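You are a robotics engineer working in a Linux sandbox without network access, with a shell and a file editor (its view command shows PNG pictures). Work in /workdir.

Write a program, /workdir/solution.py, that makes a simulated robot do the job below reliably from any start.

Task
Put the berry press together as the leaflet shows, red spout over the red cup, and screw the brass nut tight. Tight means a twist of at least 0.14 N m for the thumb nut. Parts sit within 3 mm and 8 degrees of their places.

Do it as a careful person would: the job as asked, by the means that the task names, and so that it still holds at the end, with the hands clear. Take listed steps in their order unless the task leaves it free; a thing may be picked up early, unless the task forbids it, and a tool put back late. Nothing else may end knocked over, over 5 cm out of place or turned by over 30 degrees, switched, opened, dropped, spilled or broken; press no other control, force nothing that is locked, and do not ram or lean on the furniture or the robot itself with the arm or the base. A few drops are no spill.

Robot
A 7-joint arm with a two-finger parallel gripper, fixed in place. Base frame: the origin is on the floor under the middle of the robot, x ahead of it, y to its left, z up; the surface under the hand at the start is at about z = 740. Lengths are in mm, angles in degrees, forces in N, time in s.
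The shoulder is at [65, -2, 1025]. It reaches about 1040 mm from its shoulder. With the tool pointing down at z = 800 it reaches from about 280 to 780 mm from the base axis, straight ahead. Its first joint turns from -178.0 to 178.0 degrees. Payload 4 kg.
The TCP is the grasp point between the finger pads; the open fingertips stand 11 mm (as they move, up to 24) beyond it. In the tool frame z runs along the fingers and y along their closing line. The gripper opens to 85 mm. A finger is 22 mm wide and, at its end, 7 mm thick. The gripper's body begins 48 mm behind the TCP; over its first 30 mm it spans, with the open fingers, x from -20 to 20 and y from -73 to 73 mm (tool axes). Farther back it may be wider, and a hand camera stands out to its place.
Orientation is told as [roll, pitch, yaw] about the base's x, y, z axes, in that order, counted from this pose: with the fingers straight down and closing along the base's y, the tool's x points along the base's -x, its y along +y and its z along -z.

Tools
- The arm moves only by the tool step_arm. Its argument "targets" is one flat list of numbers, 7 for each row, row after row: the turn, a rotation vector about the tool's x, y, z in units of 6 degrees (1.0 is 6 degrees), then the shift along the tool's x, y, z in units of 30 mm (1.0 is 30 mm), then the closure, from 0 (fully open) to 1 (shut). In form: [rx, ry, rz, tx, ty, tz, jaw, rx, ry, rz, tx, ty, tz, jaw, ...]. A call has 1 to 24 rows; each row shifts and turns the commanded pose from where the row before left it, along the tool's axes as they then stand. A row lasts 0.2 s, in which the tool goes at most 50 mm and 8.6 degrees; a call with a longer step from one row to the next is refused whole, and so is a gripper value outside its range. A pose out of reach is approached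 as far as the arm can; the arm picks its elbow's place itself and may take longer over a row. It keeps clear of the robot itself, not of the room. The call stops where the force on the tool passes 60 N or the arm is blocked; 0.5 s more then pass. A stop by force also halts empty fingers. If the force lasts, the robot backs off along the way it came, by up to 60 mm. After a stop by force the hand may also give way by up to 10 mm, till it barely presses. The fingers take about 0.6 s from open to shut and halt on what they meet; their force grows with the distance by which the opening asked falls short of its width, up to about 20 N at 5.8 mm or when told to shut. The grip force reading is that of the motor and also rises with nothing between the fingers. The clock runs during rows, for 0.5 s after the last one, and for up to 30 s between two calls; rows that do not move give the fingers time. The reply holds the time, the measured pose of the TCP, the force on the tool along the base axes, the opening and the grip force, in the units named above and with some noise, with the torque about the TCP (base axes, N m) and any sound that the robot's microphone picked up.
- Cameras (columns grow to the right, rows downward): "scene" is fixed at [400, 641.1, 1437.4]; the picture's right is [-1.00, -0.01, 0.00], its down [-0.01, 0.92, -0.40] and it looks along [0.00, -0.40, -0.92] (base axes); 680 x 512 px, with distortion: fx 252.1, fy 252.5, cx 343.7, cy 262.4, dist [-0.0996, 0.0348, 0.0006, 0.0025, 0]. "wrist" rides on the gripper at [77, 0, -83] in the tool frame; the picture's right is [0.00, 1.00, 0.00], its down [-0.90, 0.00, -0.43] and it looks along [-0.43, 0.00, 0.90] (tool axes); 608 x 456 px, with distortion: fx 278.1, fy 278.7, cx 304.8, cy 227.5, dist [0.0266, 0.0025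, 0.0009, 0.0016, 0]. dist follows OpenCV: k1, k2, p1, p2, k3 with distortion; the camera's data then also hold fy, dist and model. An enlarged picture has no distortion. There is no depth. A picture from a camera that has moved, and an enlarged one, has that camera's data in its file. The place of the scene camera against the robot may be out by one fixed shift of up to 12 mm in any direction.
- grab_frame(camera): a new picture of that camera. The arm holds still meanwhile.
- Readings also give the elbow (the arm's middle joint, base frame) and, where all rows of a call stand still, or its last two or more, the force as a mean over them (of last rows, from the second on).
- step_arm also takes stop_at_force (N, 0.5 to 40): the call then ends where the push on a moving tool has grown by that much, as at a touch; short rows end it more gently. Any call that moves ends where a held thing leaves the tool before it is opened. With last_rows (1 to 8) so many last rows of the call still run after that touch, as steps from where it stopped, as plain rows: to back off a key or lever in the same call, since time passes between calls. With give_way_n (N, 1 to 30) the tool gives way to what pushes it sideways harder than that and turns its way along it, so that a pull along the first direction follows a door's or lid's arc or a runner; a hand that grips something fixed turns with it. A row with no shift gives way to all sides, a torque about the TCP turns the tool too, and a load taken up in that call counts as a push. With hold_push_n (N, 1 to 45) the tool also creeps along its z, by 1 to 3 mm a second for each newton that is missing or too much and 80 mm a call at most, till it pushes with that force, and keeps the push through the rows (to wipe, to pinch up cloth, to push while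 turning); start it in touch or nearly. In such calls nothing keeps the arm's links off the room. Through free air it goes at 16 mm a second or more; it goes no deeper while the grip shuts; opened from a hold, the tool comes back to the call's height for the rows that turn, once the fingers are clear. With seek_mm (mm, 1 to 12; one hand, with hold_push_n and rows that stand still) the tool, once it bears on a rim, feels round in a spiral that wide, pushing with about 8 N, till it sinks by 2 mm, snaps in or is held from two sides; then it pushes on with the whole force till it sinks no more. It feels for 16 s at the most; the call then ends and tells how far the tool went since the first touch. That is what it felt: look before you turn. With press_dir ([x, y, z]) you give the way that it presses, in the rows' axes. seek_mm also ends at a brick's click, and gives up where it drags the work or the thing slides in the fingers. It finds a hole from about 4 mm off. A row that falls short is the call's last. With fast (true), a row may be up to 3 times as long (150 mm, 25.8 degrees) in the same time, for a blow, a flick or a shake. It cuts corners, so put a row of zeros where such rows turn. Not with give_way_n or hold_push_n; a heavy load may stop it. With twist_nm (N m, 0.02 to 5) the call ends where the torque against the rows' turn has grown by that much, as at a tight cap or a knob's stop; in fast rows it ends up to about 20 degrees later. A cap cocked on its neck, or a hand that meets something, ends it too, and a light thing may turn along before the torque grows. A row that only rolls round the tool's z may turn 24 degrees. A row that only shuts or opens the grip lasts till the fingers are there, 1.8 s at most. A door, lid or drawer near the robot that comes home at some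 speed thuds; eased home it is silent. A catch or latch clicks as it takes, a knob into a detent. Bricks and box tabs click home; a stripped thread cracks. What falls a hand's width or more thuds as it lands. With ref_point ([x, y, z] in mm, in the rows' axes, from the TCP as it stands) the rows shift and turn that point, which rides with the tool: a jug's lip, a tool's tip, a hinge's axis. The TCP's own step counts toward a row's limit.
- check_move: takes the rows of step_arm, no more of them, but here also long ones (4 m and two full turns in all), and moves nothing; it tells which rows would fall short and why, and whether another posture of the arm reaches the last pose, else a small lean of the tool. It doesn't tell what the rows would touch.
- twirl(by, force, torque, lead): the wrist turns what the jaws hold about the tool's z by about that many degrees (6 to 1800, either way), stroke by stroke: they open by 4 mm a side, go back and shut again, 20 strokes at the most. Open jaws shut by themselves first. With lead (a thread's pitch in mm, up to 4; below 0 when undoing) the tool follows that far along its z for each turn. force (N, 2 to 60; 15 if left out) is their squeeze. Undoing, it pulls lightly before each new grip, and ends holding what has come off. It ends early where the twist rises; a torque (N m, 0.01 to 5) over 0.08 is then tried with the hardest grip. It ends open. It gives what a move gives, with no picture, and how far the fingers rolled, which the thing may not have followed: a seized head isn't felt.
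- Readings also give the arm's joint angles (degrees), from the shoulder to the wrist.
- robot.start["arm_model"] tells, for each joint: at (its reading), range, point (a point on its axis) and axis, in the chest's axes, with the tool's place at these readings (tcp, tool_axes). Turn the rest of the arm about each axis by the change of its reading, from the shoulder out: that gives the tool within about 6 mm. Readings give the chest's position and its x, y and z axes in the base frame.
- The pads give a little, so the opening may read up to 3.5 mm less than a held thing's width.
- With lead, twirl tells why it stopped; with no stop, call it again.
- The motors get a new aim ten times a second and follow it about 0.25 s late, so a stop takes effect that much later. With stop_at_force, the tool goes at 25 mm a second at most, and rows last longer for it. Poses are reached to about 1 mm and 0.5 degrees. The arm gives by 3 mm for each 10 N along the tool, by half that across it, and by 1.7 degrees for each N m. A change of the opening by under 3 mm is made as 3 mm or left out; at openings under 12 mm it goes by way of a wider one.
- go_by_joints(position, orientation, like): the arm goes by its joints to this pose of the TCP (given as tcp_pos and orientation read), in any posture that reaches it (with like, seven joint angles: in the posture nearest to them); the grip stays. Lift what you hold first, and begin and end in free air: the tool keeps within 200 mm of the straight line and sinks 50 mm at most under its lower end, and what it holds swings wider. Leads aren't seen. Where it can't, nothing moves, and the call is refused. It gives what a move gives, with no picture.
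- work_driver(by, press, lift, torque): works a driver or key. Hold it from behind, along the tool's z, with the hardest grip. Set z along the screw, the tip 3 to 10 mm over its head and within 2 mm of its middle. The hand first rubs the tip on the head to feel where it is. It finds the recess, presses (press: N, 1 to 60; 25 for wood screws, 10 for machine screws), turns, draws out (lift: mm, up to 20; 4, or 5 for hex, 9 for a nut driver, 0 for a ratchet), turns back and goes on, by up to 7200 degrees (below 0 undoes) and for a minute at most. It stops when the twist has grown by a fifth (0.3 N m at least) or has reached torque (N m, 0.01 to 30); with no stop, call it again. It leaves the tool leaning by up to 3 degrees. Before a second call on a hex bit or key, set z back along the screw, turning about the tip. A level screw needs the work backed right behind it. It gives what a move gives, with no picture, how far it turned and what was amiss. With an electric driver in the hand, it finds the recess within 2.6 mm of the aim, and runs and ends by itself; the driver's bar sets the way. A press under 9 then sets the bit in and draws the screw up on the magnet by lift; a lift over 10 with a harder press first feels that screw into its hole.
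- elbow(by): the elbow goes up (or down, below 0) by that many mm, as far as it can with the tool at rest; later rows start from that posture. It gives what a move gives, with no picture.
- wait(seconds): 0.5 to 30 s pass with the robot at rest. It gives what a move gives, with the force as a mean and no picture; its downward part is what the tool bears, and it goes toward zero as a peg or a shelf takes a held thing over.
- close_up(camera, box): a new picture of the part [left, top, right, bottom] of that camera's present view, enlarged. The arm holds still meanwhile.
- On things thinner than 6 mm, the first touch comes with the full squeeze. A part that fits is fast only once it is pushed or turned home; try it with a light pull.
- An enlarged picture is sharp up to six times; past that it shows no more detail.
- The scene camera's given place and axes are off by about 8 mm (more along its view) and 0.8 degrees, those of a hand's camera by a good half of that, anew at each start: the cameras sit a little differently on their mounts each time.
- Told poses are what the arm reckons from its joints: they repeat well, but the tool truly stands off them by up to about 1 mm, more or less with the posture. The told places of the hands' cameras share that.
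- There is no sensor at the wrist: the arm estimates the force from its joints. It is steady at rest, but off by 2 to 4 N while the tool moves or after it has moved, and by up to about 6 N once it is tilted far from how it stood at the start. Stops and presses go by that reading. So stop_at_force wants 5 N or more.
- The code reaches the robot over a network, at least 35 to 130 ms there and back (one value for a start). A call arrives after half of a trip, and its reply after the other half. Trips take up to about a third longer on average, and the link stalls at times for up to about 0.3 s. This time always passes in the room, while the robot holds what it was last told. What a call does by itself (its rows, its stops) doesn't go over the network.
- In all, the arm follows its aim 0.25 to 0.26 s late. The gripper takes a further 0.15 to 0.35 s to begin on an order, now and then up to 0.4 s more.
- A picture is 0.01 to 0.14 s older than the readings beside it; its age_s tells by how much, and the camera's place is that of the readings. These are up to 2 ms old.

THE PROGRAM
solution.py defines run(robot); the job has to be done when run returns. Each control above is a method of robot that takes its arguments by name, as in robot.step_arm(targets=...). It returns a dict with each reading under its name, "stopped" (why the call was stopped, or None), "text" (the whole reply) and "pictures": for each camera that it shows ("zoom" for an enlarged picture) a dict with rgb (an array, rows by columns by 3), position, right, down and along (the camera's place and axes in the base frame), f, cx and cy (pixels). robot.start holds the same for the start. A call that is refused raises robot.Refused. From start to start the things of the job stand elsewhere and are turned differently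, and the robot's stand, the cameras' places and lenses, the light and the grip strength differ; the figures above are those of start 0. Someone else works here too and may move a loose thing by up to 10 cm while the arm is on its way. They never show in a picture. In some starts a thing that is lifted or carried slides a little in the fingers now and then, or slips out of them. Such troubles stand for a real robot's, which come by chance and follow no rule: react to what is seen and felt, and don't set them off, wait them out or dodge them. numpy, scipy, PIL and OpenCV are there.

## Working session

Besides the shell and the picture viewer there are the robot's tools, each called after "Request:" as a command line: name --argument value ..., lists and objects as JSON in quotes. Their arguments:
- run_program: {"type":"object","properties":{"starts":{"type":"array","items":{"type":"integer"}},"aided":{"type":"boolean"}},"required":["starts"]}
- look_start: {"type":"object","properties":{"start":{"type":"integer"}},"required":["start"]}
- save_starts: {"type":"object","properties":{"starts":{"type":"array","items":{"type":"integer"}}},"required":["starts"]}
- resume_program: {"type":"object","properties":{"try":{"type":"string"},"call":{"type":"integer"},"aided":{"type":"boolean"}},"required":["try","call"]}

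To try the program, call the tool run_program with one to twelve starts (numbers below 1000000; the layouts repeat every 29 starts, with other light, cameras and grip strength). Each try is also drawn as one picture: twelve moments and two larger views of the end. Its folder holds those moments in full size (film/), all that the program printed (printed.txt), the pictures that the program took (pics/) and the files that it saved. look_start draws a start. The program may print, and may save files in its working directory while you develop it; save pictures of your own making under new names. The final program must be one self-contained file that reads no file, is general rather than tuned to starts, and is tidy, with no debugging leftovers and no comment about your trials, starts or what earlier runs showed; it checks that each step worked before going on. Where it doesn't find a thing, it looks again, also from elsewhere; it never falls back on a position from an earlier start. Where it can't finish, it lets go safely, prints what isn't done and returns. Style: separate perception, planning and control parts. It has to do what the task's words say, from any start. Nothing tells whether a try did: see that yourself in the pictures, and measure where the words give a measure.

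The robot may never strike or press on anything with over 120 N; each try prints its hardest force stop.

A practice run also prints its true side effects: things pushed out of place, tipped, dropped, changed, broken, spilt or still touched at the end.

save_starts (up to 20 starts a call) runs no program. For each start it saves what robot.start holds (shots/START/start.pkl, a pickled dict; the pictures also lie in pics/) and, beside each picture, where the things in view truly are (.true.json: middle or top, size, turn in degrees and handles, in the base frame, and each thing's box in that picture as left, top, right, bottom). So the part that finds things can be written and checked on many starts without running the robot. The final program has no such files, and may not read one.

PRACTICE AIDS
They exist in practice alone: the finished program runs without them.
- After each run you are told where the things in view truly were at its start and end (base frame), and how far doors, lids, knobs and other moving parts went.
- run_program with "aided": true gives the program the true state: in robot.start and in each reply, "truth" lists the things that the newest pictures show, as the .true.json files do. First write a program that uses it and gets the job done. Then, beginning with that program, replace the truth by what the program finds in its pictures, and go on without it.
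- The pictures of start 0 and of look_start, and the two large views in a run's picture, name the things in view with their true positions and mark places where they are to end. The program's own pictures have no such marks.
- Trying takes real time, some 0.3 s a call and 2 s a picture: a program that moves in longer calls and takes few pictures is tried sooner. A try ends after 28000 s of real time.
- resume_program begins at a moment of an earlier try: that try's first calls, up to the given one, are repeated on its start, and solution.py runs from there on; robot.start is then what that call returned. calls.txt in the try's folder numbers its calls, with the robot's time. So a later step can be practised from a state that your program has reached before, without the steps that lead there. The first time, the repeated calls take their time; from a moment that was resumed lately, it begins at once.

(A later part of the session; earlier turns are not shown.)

```bash
cd /workdir && ls -la . src dev && wc -l src/*.py
```

```text
.:
total 60
drwxr-xr-x  9 agent agent  4096 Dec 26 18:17 .
drwxr-xr-x 22 root  root   4096 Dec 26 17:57 ..
drwxr-xr-x  2 agent agent  4096 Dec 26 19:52 dev
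drwxr-xr-x  2 agent agent  4096 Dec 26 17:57 pics
drwxr-xr-x 34 agent agent  4096 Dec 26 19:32 runs
drwxr-xr-x 17 agent agent  4096 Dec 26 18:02 shots
-rw-r--r--  1 agent agent 17690 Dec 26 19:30 solution.py
drwxr-xr-x  2 agent agent  4096 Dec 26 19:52 src
drwxr-xr-x  3 agent agent  4096 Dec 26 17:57 start0
drwxr-xr-x  2 agent agent  4096 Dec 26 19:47 view

dev:
total 11056
drwxr-xr-x 2 agent agent    4096 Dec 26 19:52 .
drwxr-xr-x 9 agent agent    4096 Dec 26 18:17 ..
-rw-r--r-- 1 agent agent     780 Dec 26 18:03 a.py
-rw-r--r-- 1 agent agent    2192 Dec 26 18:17 ba.py
-rw-r--r-- 1 agent agent     683 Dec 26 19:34 c1.py
-rw-r--r-- 1 agent agent    1824 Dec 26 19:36 c2.py
-rw-r--r-- 1 agent agent     493 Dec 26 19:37 c3.py
-rw-r--r-- 1 agent agent     812 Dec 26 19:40 c4.py
-rw-r--r-- 1 agent agent    1225 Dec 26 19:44 c5.py
-rw-r--r-- 1 agent agent 5983144 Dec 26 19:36 cols.pkl
-rw-r--r-- 1 agent agent    3584 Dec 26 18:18 dimfit.py
-rw-r--r-- 1 agent agent     839 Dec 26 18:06 e1.py
-rw-r--r-- 1 agent agent    1809 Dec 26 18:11 e2.py
-rw-r--r-- 1 agent agent    1716 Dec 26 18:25 e3.py
-rw-r--r-- 1 agent agent    1429 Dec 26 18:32 e4.py
-rw-r--r-- 1 agent agent     784 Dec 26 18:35 e5.py
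-rw-r--r-- 1 agent agent    1485 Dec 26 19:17 e6.py
-rw-r--r-- 1 agent agent     860 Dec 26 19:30 e7.py
-rw-r--r-- 1 agent agent    1180 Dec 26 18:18 f1.py
-rw-r--r-- 1 agent agent    3451 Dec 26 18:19 f2.py
-rw-r--r-- 1 agent agent     561 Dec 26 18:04 grid.py
-rw-r--r-- 1 agent agent    4698 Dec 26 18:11 lib0.py
-rw-r--r-- 1 agent agent    5874 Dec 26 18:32 lib1.py
-rw-r--r-- 1 agent agent     286 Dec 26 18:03 m.py
-rw-r--r-- 1 agent agent     278 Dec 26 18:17 mount0.pkl
-rw-r--r-- 1 agent agent    2066 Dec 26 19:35 mounts.pkl
-rw-r--r-- 1 agent agent    1042 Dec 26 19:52 p1.py
-rw-r--r-- 1 agent agent    1697 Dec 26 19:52 sv.py
-rw-r--r-- 1 agent agent  378948 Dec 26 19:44 world0.pkl
-rw-r--r-- 1 agent agent  401028 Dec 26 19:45 world1.pkl
-rw-r--r-- 1 agent agent  444492 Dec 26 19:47 world11.pkl
-rw-r--r-- 1 agent agent  457404 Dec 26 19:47 world12.pkl
-rw-r--r-- 1 agent agent  515628 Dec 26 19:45 world2.pkl
-rw-r--r-- 1 agent agent  513876 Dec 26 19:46 world3.pkl
-rw-r--r-- 1 agent agent  386652 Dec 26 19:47 world4.pkl
-rw-r--r-- 1 agent agent  412236 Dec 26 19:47 world5.pkl
-rw-r--r-- 1 agent agent  421644 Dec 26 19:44 world6.pkl
-rw-r--r-- 1 agent agent  410364 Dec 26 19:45 world7.pkl
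-rw-r--r-- 1 agent agent  361572 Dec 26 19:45 world8.pkl
-rw-r--r-- 1 agent agent  494340 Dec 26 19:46 world9.pkl

src:
total 80
drwxr-xr-x 2 agent agent 4096 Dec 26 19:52 .
drwxr-xr-x 9 agent agent 4096 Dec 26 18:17 ..
-rw-r--r-- 1 agent agent 3076 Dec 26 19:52 00_head.py
-rw-r--r-- 1 agent agent 3754 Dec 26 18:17 10_mesh.py
-rw-r--r-- 1 agent agent 4367 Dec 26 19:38 15_shapes.py
-rw-r--r-- 1 agent agent 1183 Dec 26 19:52 17_parts.py
-rw-r--r-- 1 agent agent 8957 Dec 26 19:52 20_view.py
-rw-r--r-- 1 agent agent 4517 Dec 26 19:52 25_fit.py
-rw-r--r-- 1 agent agent 2052 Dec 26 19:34 30_calibrate.py
-rw-r--r-- 1 agent agent 7580 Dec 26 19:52 32_detect.py
-rw-r--r-- 1 agent agent 3961 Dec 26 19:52 40_reach.py
-rw-r--r-- 1 agent agent 7436 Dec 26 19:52 42_plan.py
-rw-r--r-- 1 agent agent 1089 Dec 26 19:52 44_seats.py
-rw-r--r-- 1 agent agent 2317 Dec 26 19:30 60_arm.py
  104 src/00_head.py
   80 src/10_mesh.py
   83 src/15_shapes.py
   28 src/17_parts.py
  173 src/20_view.py
   92 src/25_fit.py
   35 src/30_calibrate.py
  139 src/32_detect.py
   82 src/40_reach.py
  162 src/42_plan.py
   24 src/44_seats.py
   58 src/60_arm.py
 1060 total
```

```bash
cd /workdir && cat src/00*.py src/10*.py src/15*.py src/17*.py
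```

```text
"""Assembles the berry press in the leaflet's order and tightens its thumb nut.

The file has five parts: geometry (frames and the shapes of the parts), perception (finding and
measuring the parts in pictures), planning (reach, clearance, choice of grips), control (moving
the arm and the gripper) and the job itself. Lengths are in mm, angles in degrees.
"""
import itertools
from dataclasses import dataclass
from functools import cache, cached_property

import cv2
import numpy as np
from scipy import ndimage
from scipy.optimize import least_squares
from scipy.spatial import cKDTree
from scipy.spatial.transform import Rotation

# ======================================================================================
# Geometry
# ======================================================================================

X, Y, Z = np.eye(3)
TOOL_DOWN = np.diag([-1.0, 1.0, -1.0])


def unit(v):
    return v / np.maximum(np.linalg.norm(v, axis=-1, keepdims=True), 1e-9)


def wrap(angle, period=360.0):
    return (angle + period / 2) % period - period / 2


def frame(position=(0, 0, 0), axes=None):
    pose = np.eye(4)
    pose[:3, 3] = position
    if axes is not None:
        pose[:3, :3] = axes
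    return pose


def shift(x=0.0, y=0.0, z=0.0):
    return frame((x, y, z))


def turn(axis, angle):
    return frame(axes=Rotation.from_rotvec(np.asarray(axis, float) * angle, degrees=True).as_matrix())


def twist(vector):
    """The pose for three shifts followed by a rotation vector."""
    return frame(vector[:3], Rotation.from_rotvec(vector[3:], degrees=True).as_matrix())


def untwist(pose):
    return np.r_[pose[:3, 3], Rotation.from_matrix(pose[:3, :3]).as_rotvec(degrees=True)]


def inverse(pose):
    return frame(-pose[:3, :3].T @ pose[:3, 3], pose[:3, :3].T)


def apply(pose, points):
    return np.asarray(points, float) @ pose[:3, :3].T + pose[:3, 3]


def bearing(vector):
    return float(np.degrees(np.arctan2(vector[1], vector[0])))


def heading(angle):
    return np.array([np.cos(np.radians(angle)), np.sin(np.radians(angle)), 0.0])


def angle_between(a, b):
    return float(np.degrees(np.arccos(np.clip(unit(a) @ unit(b), -1, 1))))


def tilt(pose):
    return angle_between(pose[:3, 2], Z)


def aligned(pose, direction, pivot=(0, 0, 0)):
    """The pose turned the least about its own point `pivot` so that its z is `direction`."""
    axis = unit(np.cross(pose[:3, 2], direction))
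    centre = frame(apply(pose, pivot))
    return centre @ turn(axis, angle_between(pose[:3, 2], direction)) @ inverse(centre) @ pose


def between(a, b, share):
    rotation = untwist(inverse(a) @ b)[3:]
    return frame(a[:3, 3] + share * (b[:3, 3] - a[:3, 3]), (a @ turn(rotation, share))[:3, :3])


def separation(a, b):
    """Distance and angle between two poses."""
    step = untwist(inverse(a) @ b)
    return float(np.linalg.norm(step[:3])), float(np.linalg.norm(step[3:]))



def tool_pose(reading):
    spin = Rotation.from_euler("xyz", reading["orientation"], degrees=True)
    return frame(reading["tcp_pos"], spin.as_matrix() @ TOOL_DOWN)

class Mesh:
    """Quadrilaterals with a colour each, and the edges between them that a picture may show."""

    FIELDS = ("faces", "normals", "colours", "edges", "sides", "creased")

    def __init__(self, *arrays):
        self.faces, self.normals, self.colours, self.edges, self.sides, self.creased = arrays

    def __add__(self, other):
        return Mesh(*(np.concatenate([getattr(self, f), getattr(other, f)]) for f in self.FIELDS))

    def at(self, pose):
        spin = pose[:3, :3].T
        return Mesh(apply(pose, self.faces), self.normals @ spin, self.colours,
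                    apply(pose, self.edges), self.sides @ spin, self.creased)

    def blank(self):
        """The same surface, hiding what is behind it but with no edges to look for."""
        return Mesh(self.faces, self.normals, self.colours, self.edges[:0], self.sides[:0], self.creased[:0])

    def scatter(self, spacing):
        """Points spread evenly over the surface, with the index of the face of each."""
        a, b, c, d = self.faces.transpose(1, 0, 2)
        area = np.linalg.norm(np.cross(c - a, d - b), axis=1) / 2
        rng = np.random.default_rng(0)
        index = rng.choice(len(area), int(6 * area.sum() / spacing ** 2) + 50, p=area / area.sum())
        u, v = rng.random((2, len(index), 1))
        points = (a[index] * (1 - u) + b[index] * u) * (1 - v) + (d[index] * (1 - u) + c[index] * u) * v
        keep = np.unique(np.floor(points / spacing), axis=0, return_index=True)[1]
        return points[keep], index[keep]


def loft(loops, colours):
    """The surface through closed loops that run anticlockwise and rise along its outside."""
    loops = np.asarray(loops, float)
    following = np.roll(loops, -1, axis=1)
    faces = np.stack([loops[:-1], following[:-1], following[1:], loops[1:]], axis=2)
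    normals = unit(np.cross(faces[:, :, 2] - faces[:, :, 0], faces[:, :, 3] - faces[:, :, 1]))
    paint = np.broadcast_to(np.reshape(colours, (-1, 1)), faces.shape[:2])
    edges = np.concatenate([faces[1:, :, :2].reshape(-1, 2, 3), faces[:, :, ::3].reshape(-1, 2, 3)])
    sides = np.concatenate([np.stack([normals[:-1], normals[1:]], axis=2).reshape(-1, 2, 3),
                            np.stack([np.roll(normals, 1, axis=1), normals], axis=2).reshape(-1, 2, 3)])
    creased = np.sum(sides[:, 0] * sides[:, 1], axis=1) < np.cos(np.radians(35))
    repainted = (paint[:-1] != paint[1:]).ravel()
    creased[:len(repainted)] |= repainted
    return Mesh(faces.reshape(-1, 4, 3), normals.reshape(-1, 3), paint.ravel(), edges, sides, creased)


def circle(radius, z, count=48):
    return np.array([radius * heading(a) + z * Z for a in np.arange(count) * 360 / count])


def lathe(profile, colours, count=48):
    return loft([circle(radius, z, count) for radius, z in profile], colours)


def rectangle(x, y, z):
    return np.array([[x, y, z], [-x, y, z], [-x, -y, z], [x, -y, z]], float)


def rounded(x, y, radius, z):
    corners = rectangle(x - radius, y - radius, z)
    return np.array([corner + radius * heading(90 * i + a) for i, corner in enumerate(corners)
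                     for a in np.linspace(0, 90, 7)])


def box(low, high, colour):
    x, y, z = (np.array(high, float) - low) / 2
    loops = [rectangle(0, 0, -z), rectangle(x, y, -z), rectangle(x, y, z), rectangle(0, 0, z)]
    return loft(loops, colour).at(frame((np.array(high, float) + low) / 2))


def pipe(path, radius, colour):
    """A round pipe along (x, z) points, shut at its far end."""
    points = np.array([[x, 0, z] for x, z in path], float)
    rings = [apply(aligned(frame(p), way), circle(radius, 0, 16))
             for p, way in zip(points, unit(np.gradient(points, axis=0)))]
    return loft(rings + [np.tile(points[-1], (16, 1))], colour)


GREEN, RED, CREAM, DARK, BRASS, BIRCH, WOOD, STEEL, CLEAR, GAUZE = range(10)
RING_X = 90.0
ROD_TOP = 227.5


def foot_shape():
    """Origin under the rod, x towards the juice ring, the key on the -y side."""
    plate = loft([rounded(128, 62, 30, 0), rounded(128, 62, 30, 13), rounded(126, 60, 28, 15),
                  rounded(0, 0, 0, 15)], GREEN)
    ring = lathe([(29, 14), (29, 20), (27, 20), (27, 14)], GREEN, 32)
    column = lathe([(46, 14), (46, 15), (31, 29), (29, 39), (31, 64), (40, 79), (40, 92), (38, 94), (0, 94)], GREEN)
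    rod = lathe([(4, 93), (4, ROD_TOP - 2.5), (2.9, ROD_TOP), (0, ROD_TOP)], STEEL, 24)
    key = loft([rectangle(6.5, 4, 76.5), rectangle(6.5, 4, 87), rectangle(5, 2.5, 90), rectangle(0, 0, 90)], BRASS)
    return plate + ring.at(shift(RING_X)) + ring.at(shift(-RING_X)) + column + rod + key.at(shift(y=-43))


def cup_shape(colour):
    return lathe([(0, 0), (24.5, 0), (28, 58), (26.3, 58), (22.4, 3), (0, 3)], colour)


def bowl_shape():
    """The red spout points along x."""
    body = lathe([(4.6, 16), (4.6, 12), (41, 12), (41, 0), (46, 0), (46, 16), (46, 66), (43.6, 66), (42.4, 16), (4.6, 16),
                  (4.6, 12)], [CREAM] * 5 + [CLEAR] * 3 + [CREAM] * 2)
    return body + pipe([(44, 25), (74, 21), (84, 11)], 6, RED) + pipe([(-44, 30), (-75, 22), (-83, 13)], 9, CREAM)


def sieve_shape():
    return lathe([(4.7, 3), (4.7, 0), (19.5, 0), (20.5, 3), (40, 40), (42, 40), (42, 68), (39.4, 68), (39.4, 40),
                  (18.8, 3), (4.7, 3), (4.7, 0)], [RED] * 3 + [GAUZE] + [RED] * 4 + [GAUZE] + [RED] * 2)


def auger_shape():
    """The screw's flight ends on the +x side."""
    core = lathe([(0, 0), (10.5, 0), (26, 43), (11, 56), (11, 94), (0, 94)], DARK, 40)
    flight = lathe([(11, 4), (15, 6), (28, 36), (25, 39)], DARK, 24).blank()
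    square = loft([rectangle(7, 7, 93), rectangle(7, 7, 106), rectangle(5.8, 5.8, 108), rectangle(0, 0, 108)], STEEL)
    return core + flight + square + lathe([(4.5, 108.1), (4.4, 108.1), (4.4, 108)], STEEL, 24)


def hopper_shape():
    funnel = lathe([(34, 8), (34, 0), (38, 0), (38.6, 5), (57, 30.6), (53.4, 30.6), (34, 8), (34, 0)], CREAM)
    return funnel + lathe([(11.4, 9.5), (11.4, 0), (16, 0), (16, 9.5), (11.4, 9.5), (11.4, 0)], CREAM, 32)


def crank_shape():
    """Origin under the socket, the arm along x."""
    socket = loft([rectangle(s, s, z) for s, z in ((7.3, 16), (7.3, 0), (12.9, 0), (12.9, 16), (7.3, 16), (7.3, 0))], STEEL)
    knob = lathe([(5, 5), (11.8, 22), (11.8, 39), (10.6, 43), (7, 45), (0, 45)], WOOD, 24)
    return socket + box((12, -8, 0), (93, 8, 5), STEEL) + knob.at(shift(84.7))


def nut_shape():
    return lathe([(4.2, 19), (4.2, 0), (9.2, 0), (9.2, 6), (14.7, 6), (14.7, 16.9), (13.5, 19), (4.2, 19), (4.2, 0)], BRASS, 32)


def board_shape():
    """The drying board with its peg."""
    return box((-55, -30, 0), (55, 30, 12), BIRCH) + lathe([(3, 11), (3, 47), (0, 47)], BIRCH, 12).at(shift(-22))


def fingertip_reach(opening):
    """How far the fingertips stand beyond the TCP; they swing outward as they shut."""
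    return float(np.sqrt(57.5 ** 2 - (opening / 2 - 5.5) ** 2)) - 33.0


def hand_shape(opening):
    """The gripper, its camera and the wrist, in the tool frame."""
    tip, y = fingertip_reach(opening), opening / 2
    knuckle = np.array([0, 55 + opening * 0.085, -64 - opening * 0.275])
    finger = box((-11, y, tip - 38), (11, y + 7.5, tip), DARK) + box((-8, y + 7, tip - 45), (8, y + 14, tip - 4), DARK)
    for start, end, width in (((0, y + 8, tip - 42), (0, y + 26, tip - 51), 14), ((0, y + 26, tip - 51), knuckle, 14),
                              ((0, y + 8, tip - 44), (0, 13, -78), 20)):
        way = np.array(end, float) - start
        link = box((-width, -6, -5), (width, 6, np.linalg.norm(way) + 5), DARK)
        finger += link.at(frame(start) @ turn(X, -np.degrees(np.arctan2(way[1], way[2]))))
    palm = loft([rectangle(30, 42, -90), rectangle(20, 40, -78), rectangle(16, 26, -48), rectangle(0, 0, -48)], DARK)
    wrist = lathe([(47, -360), (47, -150), (39, -125), (39, -80), (0, -80)], DARK, 12)
    fittings = box((-60, -20, -120), (-36, 20, -72), DARK) + box((38, -47, -175), (82, 47, -125), DARK)
    camera = box((-17, -17, -32), (17, 17, -1), DARK).at(shift(77, 0, -83) @ turn(Y, -25.5))
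    return finger + finger.at(turn(Z, 180)) + palm + wrist + fittings, camera



class Part:
    """A kind of thing: its shape and the ways it can rest on the table."""

    def __init__(self, name, mesh, is_round, lies=()):
        self.name, self.mesh, self.is_round = name, mesh, is_round
        self.points, self.point_faces = mesh.scatter(3.0)
        self.middle = (self.points.min(axis=0) + self.points.max(axis=0)) / 2
        self.rests = []
        for lie in (np.eye(4), *lies):
            lie = lie @ frame(-self.middle)
            lie = shift(z=-apply(lie, self.points)[:, 2].min()) @ lie
            yaws = [0] if is_round and abs(lie[2, 2]) > 0.99 else range(0, 360, 15)
            self.rests += [turn(Z, yaw) @ lie for yaw in yaws]


FOOT = Part("foot", foot_shape(), False)
BOARD = Part("drying board", board_shape(), False)
PULP_CUP = Part("pulp cup", cup_shape(CREAM), True)
JUICE_CUP = Part("juice cup", cup_shape(RED), True)
BOWL = Part("bowl", bowl_shape(), False)
SIEVE = Part("sieve", sieve_shape(), True)
AUGER = Part("auger", auger_shape(), True, [turn(Y, 67), turn(Y, 109)])
HOPPER = Part("hopper", hopper_shape(), True)
CRANK = Part("crank", crank_shape(), False)
NUT = Part("nut", nut_shape(), True)
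CUPS = (PULP_CUP, JUICE_CUP)
```

```bash
cd /workdir && cat src/20*.py src/25*.py src/30*.py src/32*.py
```

```text
# ======================================================================================
# Perception
# ======================================================================================

TINT_OF = np.array([GREEN, RED, CREAM, DARK, BRASS, BIRCH, -1, CREAM, CREAM, -1])


def ramp(value, zero, one):
    return np.clip((value - zero) / (one - zero), 0, 1)


def tint_maps(rgb):
    """How well each pixel matches the colours GREEN to WOOD, from 0 to 1; WOOD is the table top's."""
    r, g, b = np.log(cv2.GaussianBlur(rgb.astype(np.float32), (0, 0), 0.8) + 8).transpose(2, 0, 1)
    warm, yellow = r - g, g - b
    woody = (np.abs(warm - 0.3) < 0.12) & (np.abs(yellow - 0.38) < 0.2)
    wood = [np.median(v[woody]) if woody.mean() > 0.1 else usual for v, usual in ((warm, 0.26), (yellow, 0.32), (g, 4.5))]
    share = (warm * wood[0] + yellow * wood[1]) / (wood[0] ** 2 + wood[1] ** 2)
    stray = np.hypot(warm - share * wood[0], yellow - share * wood[1])
    light = g - wood[2]
    grey = ramp(share, 0.65, 0.45) * ramp(share, -0.6, -0.4) * ramp(stray, 0.2, 0.13)
    return np.dstack([ramp(warm, -0.08, -0.18) * ramp(yellow, 0.6, 0.45) * ramp(yellow, -0.1, 0),
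                      ramp(warm - 0.6 * yellow, 0.22, 0.38),
                      grey * ramp(light, -0.35, 0.15),
                      grey * ramp(light, 0.25, -0.1),
                      ramp(yellow - warm, 0.2, 0.36) * ramp(warm, -0.1, 0.05),
                      ramp(share, 0.35, 0.55) * ramp(stray, 0.2, 0.14) * ramp(light, 0.2, 0.45),
                      ramp(share, 0.4, 0.6) * ramp(share, 2.1, 1.8) * ramp(stray, 0.15, 0.1)]).astype(np.float32)


class View:
    """A picture with its camera; a hand camera's told pose is corrected by the shared `mount`.

    `screens` are meshes that may hide what is looked for, the robot's own hand first."""

    def __init__(self, picture, mount, screens=()):
        self.rgb = np.asarray(picture["rgb"])
        self.size = np.array(self.rgb.shape[1::-1])
        self.focal = np.array([picture["f"], picture.get("fy", picture["f"])], float)
        self.centre = np.array([picture["cx"], picture["cy"]], float)
        self.distortion = np.array(picture.get("dist", np.zeros(5)), float)
        axes = np.array([picture[key] for key in ("right", "down", "along")], float).T
        self.told = frame(picture["position"], Rotation.from_matrix(axes).as_matrix())
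        self.mount, self.screens, self.edge_fields = mount, list(screens), {}
        self.smooth = np.sqrt(cv2.GaussianBlur(self.rgb.astype(np.float32), (0, 0), 0.8) + 8) * 16

    @property
    def pose(self):
        return self.told @ self.mount

    @cached_property
    def tints(self):
        return tint_maps(self.rgb)

    @cached_property
    def unscreened(self):
        """1 where the picture isn't covered by the robot's own hand."""
        return 1 - self.silhouette(self.screens[:1], 5)

    def edge_field(self, blur):
        """Edge strength times (cos, sin) of twice the edge's direction, spread over about `blur` pixels."""
        level = round(2 * np.log2(max(blur, 0.7)))
        if level not in self.edge_fields:
            dx, dy = (cv2.Sobel(self.smooth, cv2.CV_32F, *order, scale=0.125) for order in ((1, 0), (0, 1)))
            xx, xy, yy = (dx * dx).sum(axis=2), (dx * dy).sum(axis=2), (dy * dy).sum(axis=2)
            field = np.dstack([xx - yy, 2 * xy]) / (xx + yy + 30)[..., None]
            self.edge_fields[level] = cv2.GaussianBlur(field, (0, 0), 2 ** (level / 2))
        return self.edge_fields[level]

    def silhouette(self, meshes, margin):
        """1 where the meshes lie in the picture, grown by `margin` pixels."""
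        mask = np.zeros(self.rgb.shape[:2], np.uint8)
        for mesh in meshes:
            ahead = apply(inverse(self.pose), mesh.faces)[..., 2].min(axis=1) > 10
            for corners in self.project(mesh.faces[ahead]):
                cv2.fillConvexPoly(mask, corners.round().astype(np.int32), 1)
        return cv2.dilate(mask, np.ones((2 * margin + 1,) * 2, np.uint8)).astype(np.float32)

    def project(self, points, pose=None):
        local = apply(inverse(self.pose if pose is None else pose), points)
        x, y = np.moveaxis(np.clip(local[..., :2] / np.maximum(local[..., 2:], 1.0), -2, 2), -1, 0)
        k1, k2, p1, p2, _ = self.distortion
        r2 = x * x + y * y
        gain = 1 + k1 * r2 + k2 * r2 * r2
        bent = [x * gain + 2 * p1 * x * y + p2 * (r2 + 2 * x * x), y * gain + 2 * p2 * x * y + p1 * (r2 + 2 * y * y)]
        return np.stack(bent, axis=-1) * self.focal + self.centre

    def rays(self, pixels):
        """The directions of these pixels in the camera's own frame."""
        matrix = np.array([[self.focal[0], 0, self.centre[0]], [0, self.focal[1], self.centre[1]], [0, 0, 1]])
        flat = cv2.undistortPoints(np.asarray(pixels, float).reshape(-1, 1, 2), matrix, self.distortion)[:, 0]
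        return unit(np.c_[flat, np.ones(len(flat))])

    def on_level(self, pixels, z):
        """Where the rays through these pixels reach the height z."""
        rays = self.rays(pixels) @ self.pose[:3, :3].T
        return self.pose[:3, 3] + rays * ((z - self.pose[2, 3]) / np.minimum(rays[:, 2:], -1e-3))

    def contains(self, pixels, margin=2):
        return np.all((pixels >= margin) & (pixels < self.size - 1 - margin), axis=-1)

    def scale(self, point):
        """Pixels per mm at a point."""
        return self.focal[0] / max((point - self.pose[:3, 3]) @ self.pose[:3, 2], 1.0)

    def sample(self, image, pixels, border=cv2.BORDER_REPLICATE):
        grid = pixels.astype(np.float32).reshape(len(pixels), -1, 2)
        values = cv2.remap(image, grid, None, cv2.INTER_LINEAR, borderMode=border)
        return values.reshape(pixels.shape[:-1] + image.shape[2:])


def hidden(points, eye, meshes):
    """Which points lie behind an opaque face of the meshes, seen from the eye."""
    rays = (points - eye).astype(np.float32)
    result = np.zeros(len(points), bool)
    for mesh in meshes:
        corners = mesh.faces - eye
        depth = np.sum(corners[:, 0] * mesh.normals, axis=1)
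        front = (depth < 0) & (mesh.colours != CLEAR)
        corners, depth = corners[front], depth[front].astype(np.float32)
        walls = np.cross(corners, np.roll(corners, -1, axis=1)).astype(np.float32)
        behind = rays @ mesh.normals[front].T.astype(np.float32) < depth - 0.3
        for k in range(4):
            behind &= rays @ walls[:, k].T <= 0
        result |= behind.any(axis=1)
    return result


def visible_edges(mesh, pose, view, count=500):
    """Points on the creases and outlines that the view shows, and their directions (own frame)."""
    eye = view.pose[:3, 3]
    own_eye = apply(inverse(pose), eye)
    facing = np.einsum("ijk,ik->ij", mesh.sides, own_eye - mesh.edges.mean(axis=1)) > 0
    edges = mesh.edges[(facing[:, 0] != facing[:, 1]) | (mesh.creased & facing.any(axis=1))]
    way = edges[:, 1] - edges[:, 0]
    ends = view.project(apply(pose, edges))
    lengths = np.linalg.norm(ends[:, 1] - ends[:, 0], axis=1) * view.contains(ends, -view.size[0] / 3).any(axis=1)
    marks = np.r_[0, np.cumsum(lengths)]
    spots = np.linspace(0, marks[-1], min(count, int(marks[-1] / 2)) + 2)[1:-1]
    index = np.searchsorted(marks, spots) - 1
    points = edges[index, 0] + way[index] * ((spots - marks[index]) / lengths[index])[:, None]
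    world = apply(pose, points)
    keep = view.contains(view.project(world), 4) & ~hidden(points, own_eye, [mesh]) & ~hidden(world, eye, view.screens)
    return points[keep], unit(way[index])[keep]


def edge_normals(view, pose, points, ways):
    pixels = view.project(apply(pose, points))
    along = unit(view.project(apply(pose, points + 0.2 * ways)) - pixels)
    return pixels, along[:, ::-1] * (1, -1)


def edge_profile(view, pixels, normals, reach):
    """The strength of the edges that cross each normal, from -reach to reach pixels."""
    steps = np.arange(-reach - 1, reach + 2)[None, :, None]
    along = normals[:, None, ::-1] * (1, -1)
    line = pixels[:, None] + steps * normals[:, None]
    colours = sum(view.sample(view.smooth, line + k * along) for k in (-3, -1.5, 0, 1.5, 3)) / 5
    return np.linalg.norm(colours[:, 2:] - colours[:, :-2], axis=2) / 2


def edge_candidates(view, pixels, normals, reach, count=4):
    """Offsets along each normal of its strongest edges, and their weights from 0 to 1."""
    strength = edge_profile(view, pixels, normals, int(reach) + 2)
    left, middle, right = strength[:, :-2], strength[:, 1:-1], strength[:, 2:]
    peaks = np.where((middle > left) & (middle >= right) & (middle > 1.5), middle, 0)
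    offsets = np.arange(middle.shape[1]) - middle.shape[1] // 2 \
        + 0.5 * (left - right) / np.minimum(left - 2 * middle + right, -1e-6)
    best = np.argsort(-peaks, axis=1)[:, :count]
    peaks = np.take_along_axis(peaks, best, axis=1)
    return np.take_along_axis(offsets, best, axis=1), peaks / (peaks + 6)


@dataclass
class Fit:
    pose: np.ndarray
    score: float
    colour: float = 1.0

    @property
    def quality(self):
        return self.score * self.colour ** 0.25


def edge_merits(mesh, pose, views, anchor):
    """A function that rates steps (shifts and turns in the frame `anchor`) by the edges they land on."""
    tracks = []
    for view in views:
        points, ways = visible_edges(mesh, pose, view, 260)
        if len(points):
            normals = edge_normals(view, pose, points, ways)[1]
            double = np.c_[normals[:, 0] ** 2 - normals[:, 1] ** 2, 2 * normals[:, 0] * normals[:, 1]]
            tracks.append((view, apply(inverse(anchor) @ pose, points), double))

    def merits(steps, blur):
        spins = Rotation.from_rotvec(steps[:, 3:], degrees=True).as_matrix()
        merit = np.zeros(len(steps))
        for view, points, double in tracks:
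            pixels = view.project(apply(anchor, points @ spins.transpose(0, 2, 1) + steps[:, None, :3]))
            response = view.sample(view.edge_field(blur * view.scale(anchor[:3, 3])), pixels)
            merit += np.sum(response * double, axis=(1, 2)) / max(len(points), 100)
        return merit
    return merits


def glance(mesh, pose, views):
    """A quick rating of a pose that may be a few mm out."""
    steps = np.random.default_rng(1).normal(size=(400, 6)) * (2.5, 2.5, 2.5, 0, 0, 0)
    return edge_merits(mesh, pose, views, frame(apply(pose, mesh.faces).mean(axis=(0, 1))))(steps, 1.0).max()


def search_poses(mesh, pose, views, anchor, spread):
    """A few distinct poses that lay the mesh's edges on the pictures' edges.

    The pose is varied in the frame `anchor`, by about `spread` (three shifts, three turns)."""
    rng, merits = np.random.default_rng(1), edge_merits(mesh, pose, views, anchor)
    leaders, width = np.zeros((1, 6)), spread
    for blur in max(spread[:3].max(), 1.5) * np.array([0.45, 0.3, 0.18, 0.1]):
        steps = np.vstack([leaders, leaders[rng.integers(len(leaders), size=800)] + rng.normal(size=(800, 6)) * width])
        leaders, width = steps[np.argsort(-merits(steps, blur))[:25]], width * 0.45
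    distinct = []
    for step in leaders:
        if len(distinct) < 2 and all(np.max(np.abs(step - other) / (spread + 1e-6)) > 0.3 for other in distinct):
            distinct.append(step)
    return [anchor @ twist(step) @ inverse(anchor) @ pose for step in distinct]


def match_edges(view, pose, points, ways, tolerance):
    """For each edge point: pixel, normal, offset in pixels to the likeliest picture edge, and weight."""
    pixels, normals = edge_normals(view, pose, points, ways)
    sigma = max(tolerance * view.scale(pose[:3, 3]), 0.9)
    offsets, weights = edge_candidates(view, pixels, normals, 2.5 * sigma)
    weights = weights * np.exp(-0.5 * (offsets / sigma) ** 2)
    return pixels, normals, offsets[np.arange(len(offsets)), weights.argmax(axis=1)], weights.max(axis=1)


def refine_pose(mesh, pose, views, anchor, spread):
    """Least-squares fit of the mesh's edges; the score is the share of them found in the pictures."""
    nudges = [anchor @ twist(0.01 * row) @ inverse(anchor) for row in np.eye(6)]
    stiffness = np.diag(0.3 / np.maximum(spread, 1e-4) ** 2)
    tracks, score = [], 0.0
    for count, tolerance in enumerate((1.2, 0.9, 0.7, 0.5, 0.4, 0.3, 0.25, 0.25)):
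        if count % 3 == 0:
            tracks = [(view, *visible_edges(mesh, pose, view)) for view in views]
            tracks = [track for track in tracks if len(track[1]) > 20]
        if not tracks:
            return Fit(pose, 0.0)
        matrix, vector, found = stiffness.copy(), np.zeros(6), []
        for view, points, ways in tracks:
            pixels, normals, offsets, weights = match_edges(view, pose, points, ways, tolerance)
            slopes = np.array([np.sum((view.project(apply(nudge @ pose, points)) - pixels) * normals, axis=1) / 0.01
                               for nudge in nudges])
            matrix += (slopes * weights) @ slopes.T
            vector += (slopes * weights) @ offsets
            found.append(weights)
        pose = anchor @ twist(np.linalg.solve(matrix, vector)) @ inverse(anchor) @ pose
        score = float(np.mean(np.minimum(np.concatenate(found) / 0.45, 1)))
    return Fit(pose, score)


def fit_pose(mesh, pose, views, anchor, spread):
    starts = [pose] + search_poses(mesh, pose, views, anchor, spread)
    return max((refine_pose(mesh, start, views, anchor, spread) for start in starts), key=lambda fit: fit.score)



def ray_gaps(mount, first, second, rays, other_rays):
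    """By how many pixels' worth pairs of rays miss each other, and whether they meet at a fair range."""
    a, b = first.told @ mount, second.told @ mount
    rays, other_rays, baseline = rays @ a[:3, :3].T, other_rays @ b[:3, :3].T, (b - a)[:3, 3]
    normals = np.cross(rays, other_rays)
    spread = np.linalg.norm(normals, axis=1) + 1e-9
    ranges = np.array([np.sum(np.cross(baseline, r) * normals, axis=1) / spread ** 2 for r in (rays, other_rays)])
    gaps = normals @ baseline / spread / (0.4 + 0.0008 * np.linalg.norm(ranges, axis=0))
    return gaps, (spread > 0.05) & np.all((ranges > 150) & (ranges < 1200), axis=0)


def calibrate(views):
    """The correction to the hand camera's told pose under which the features of the views agree best."""
    detector, features, pairs = cv2.SIFT_create(1500, contrastThreshold=0.015), [], []
    for view in views:
        spots, looks = detector.detectAndCompute(cv2.cvtColor(view.rgb, cv2.COLOR_RGB2GRAY), None)
        features.append((view, view.rays(np.array([spot.pt for spot in spots]) - 0.25), looks))
    for (first, rays, looks), (second, other_rays, other_looks) in itertools.combinations(features, 2):
        matches = np.array([(best.queryIdx, best.trainIdx) for best, next_best in
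                            cv2.BFMatcher().knnMatch(looks, other_looks, k=2)
                            if best.distance < 0.75 * next_best.distance], int).reshape(-1, 2)
        rays, other_rays = rays[matches[:, 0]], other_rays[matches[:, 1]]
        gaps, fair = ray_gaps(np.eye(4), first, second, rays, other_rays)
        fair &= np.abs(gaps) < 25
        pairs.append((first, second, rays[fair], other_rays[fair]))

    def misfit(vector):
        return np.concatenate([ray_gaps(twist(vector), *pair)[0] for pair in pairs] + [vector / (5, 5, 10, 0.6, 0.6, 0.6)])

    vector = np.zeros(6)
    for tolerance in (5, 2, 1, 0.5):
        vector = least_squares(misfit, vector, loss="cauchy", f_scale=tolerance).x
    return twist(vector)


SURE, LIKELY = 0.72, 0.5


class Volume:
    """The colours that the views see through each cell of the space over the table."""

    CELL, LAYER = 4.0, 10.0

    def __init__(self, views, centre, half_width, layers=13):
        line = np.arange(-half_width, half_width, self.CELL)
        x, y = np.meshgrid(centre[0] + line, centre[1] + line)
        self.ground = np.dstack([x, y, np.full_like(x, centre[2])])
        self.tints = np.zeros((layers, *x.shape, BIRCH + 1), np.float32)
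        self.seen = np.zeros((layers, *x.shape, 1), np.float32)
        for view in views:
            image = np.dstack([view.tints[..., :BIRCH + 1], np.ones_like(view.unscreened)]) * view.unscreened[..., None]
            for layer in range(layers):
                values = view.sample(image, view.project(self.ground + (layer + 0.5) * self.LAYER * Z), cv2.BORDER_CONSTANT)
                self.tints[layer] += values[..., :-1]
                self.seen[layer] += values[..., -1:]
        self.tints /= np.maximum(self.seen, min(len(views), 2))

    def response(self, points, tint):
        """The mean of a colour at the points, for each place on the table that they might be moved to."""
        cells = np.round(points[:, :2] / self.CELL).astype(int)
        layers = np.clip(points[:, 2] // self.LAYER, 0, len(self.tints) - 1).astype(int)
        reach, total = np.abs(cells).max(), 0
        for layer in np.unique(layers):
            kernel = np.zeros((2 * reach + 1,) * 2, np.float32)
            np.add.at(kernel, tuple((cells[layers == layer, ::-1] + reach).T), 1 / len(points))
            total += cv2.filter2D(self.tints[layer, ..., tint], -1, kernel, borderType=cv2.BORDER_CONSTANT)
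        return total

    def candidates(self, part, count):
        """The likeliest poses of a part: its colours must fill its shape and end at its outline."""
        best, choice = np.full(self.ground.shape[:2], -1.0), np.zeros(self.ground.shape[:2], int)
        tints = TINT_OF[part.mesh.colours[part.point_faces]]
        weights = {tint: np.sqrt(np.sum(tints == tint)) for tint in set(tints) - {-1}}
        main = max(weights, key=weights.get)
        for index, rest in enumerate(part.rests):
            points = apply(rest, part.points)
            shown = part.mesh.normals[part.point_faces] @ rest[2, :3] > -0.3
            merit = sum(weight * self.response(points[shown & (tints == tint)], tint) for tint, weight in weights.items())
            merit = merit / sum(weights.values()) - 1.3 * self.response(surroundings(points), main)
            choice[merit > best] = index
            best = np.maximum(best, merit)
        peaks = np.argwhere((best == cv2.dilate(best, np.ones((9, 9), np.uint8))) & (best > 0.05))
        peaks = sorted(map(tuple, peaks), key=lambda cell: -best[cell])[:count]
        return [frame(self.ground[cell]) @ part.rests[choice[cell]] for cell in peaks]


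def surroundings(points):
    """Points on a belt round a shape, a little clear of it as seen from above."""
    belt = (points[:, None] + 10 * circle(1, 0, 8)).reshape(-1, 3)
    return belt[cKDTree(points[:, :2]).query(belt[:, :2])[0] > 7]


def colour_match(part, pose, views):
    """How well the colours of the part's visible surface agree with the pictures, from 0 to 1."""
    every = max(len(part.points) // 500, 1)
    own, faces = part.points[::every], part.point_faces[::every]
    points, tints, found = apply(pose, own), TINT_OF[part.mesh.colours[faces]], {}
    for view in views:
        eye, pixels = view.pose[:3, 3], view.project(points)
        own_eye = apply(inverse(pose), eye)
        shown = (np.sum(unit(own_eye - own) * part.mesh.normals[faces], axis=1) > 0.2) & view.contains(pixels) & (tints >= 0)
        shown[shown] = ~hidden(own[shown], own_eye, [part.mesh]) & ~hidden(points[shown], eye, view.screens)
        for tint in set(tints[shown]):
            found.setdefault(tint, []).extend(view.sample(view.tints[..., tint], pixels[shown & (tints == tint)]))
    weights = [np.sqrt(len(values)) for values in found.values()]
    return float(np.average([np.mean(values) for values in found.values()], weights=weights)) if found else 0.0


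def best_views(views, point, count):
    """The views that show a point largest, well inside the picture and clear of the hand."""
    def worth(view):
        pixel = view.project(point[None])
        return view.scale(point) * view.contains(pixel, 25)[0] * view.sample(view.unscreened, pixel).item() \
            * (unit(point - view.pose[:3, 3]) @ view.pose[:3, 2]) ** 2
    return sorted((view for view in views if worth(view) > 0), key=worth, reverse=True)[:count]


def measure(part, pose, views, slack, lean=0.0, spin=0.0):
    """Fits a part whose pose may be out by `slack` mm, `lean` degrees of tilt and `spin` of yaw."""
    middle = apply(pose, part.middle)
    slack = np.broadcast_to(slack, 3)
    anchor = frame(middle, pose[:3, :3] if part.is_round and lean else None)
    spread = np.r_[slack, lean, lean, 0 if part.is_round and (lean or abs(pose[2, 2]) > 0.99) else spin]
    fit = fit_pose(part.mesh, pose, views, anchor, spread)
    fit.colour = colour_match(part, fit.pose, views)
    return fit


def detect(part, volume, views):
    """Fits at the places where the part may be, the best first."""
    fits = []
    for pose in volume.candidates(part, 6):
        near = best_views(views, apply(pose, part.middle), 4)
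        if near:
            fit = measure(part, pose, near, (3, 3, 6), spin=6)
            fit.score *= 1 - 0.08 * (min(len(views), 4) - len(near))
            fits.append(fit)
    return sorted(fits, key=lambda fit: -fit.quality)


def carve(views, known, centre, half_width):
    """Points on whatever else stands on the table: where hardly any view sees the top or a known mesh."""
    line, heights = np.arange(-half_width, half_width, 6.0), np.arange(6, 290, 8.0)
    cells = np.stack(np.meshgrid(heights, line, line, indexing="ij")[::-1], axis=-1) + centre
    votes = 0
    for view in views:
        bare = np.maximum(view.tints[..., WOOD], view.silhouette(known, 3))
        image = np.dstack([1 - bare, np.ones_like(bare)]) * view.unscreened[..., None]
        votes += view.sample(image, view.project(cells), cv2.BORDER_CONSTANT)
    possible = votes[..., 0] >= 0.75 * votes[..., 1]
    solid = ndimage.binary_opening(possible & (votes[..., 1] > 1.5), np.ones((2, 2, 2)))
    solid = ndimage.binary_propagation(solid & (heights < 25)[:, None, None], mask=solid)
    solid = ndimage.binary_propagation(solid, np.ones((3, 1, 1)), mask=possible)
    return cells[solid & ~ndimage.binary_erosion(solid)]


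def orientations(part, pose):
    """Poses about the same middle for all the ways in which the part might lie or lean."""
    spins = part.rests if not part.is_round else [np.eye(4), turn(Y, 180)] + [
        turn(Z, yaw) @ turn(Y, slope) for slope in (25, 45, 67, 90, 112) for yaw in range(0, 360, 30)]
    return [frame(apply(pose, part.middle), spin[:3, :3]) @ frame(-part.middle) for spin in spins]


def identify(part, pose, views):
    """Fits a part that is near `pose` but may be turned in any way."""
    fit = measure(part, pose, views, 4, lean=4, spin=5)
    if fit.quality < SURE:
        guesses = sorted(orientations(part, pose), key=lambda guess: -glance(part.mesh, guess, views))
        fits = [measure(part, guess, views, 3, lean=8, spin=8) for guess in guesses[:5]]
        fit = max([fit] + fits, key=lambda fit: fit.quality)
        fit = max(fit, measure(part, fit.pose, views, 1.5, lean=3, spin=3), key=lambda fit: fit.quality)
    return fit
```

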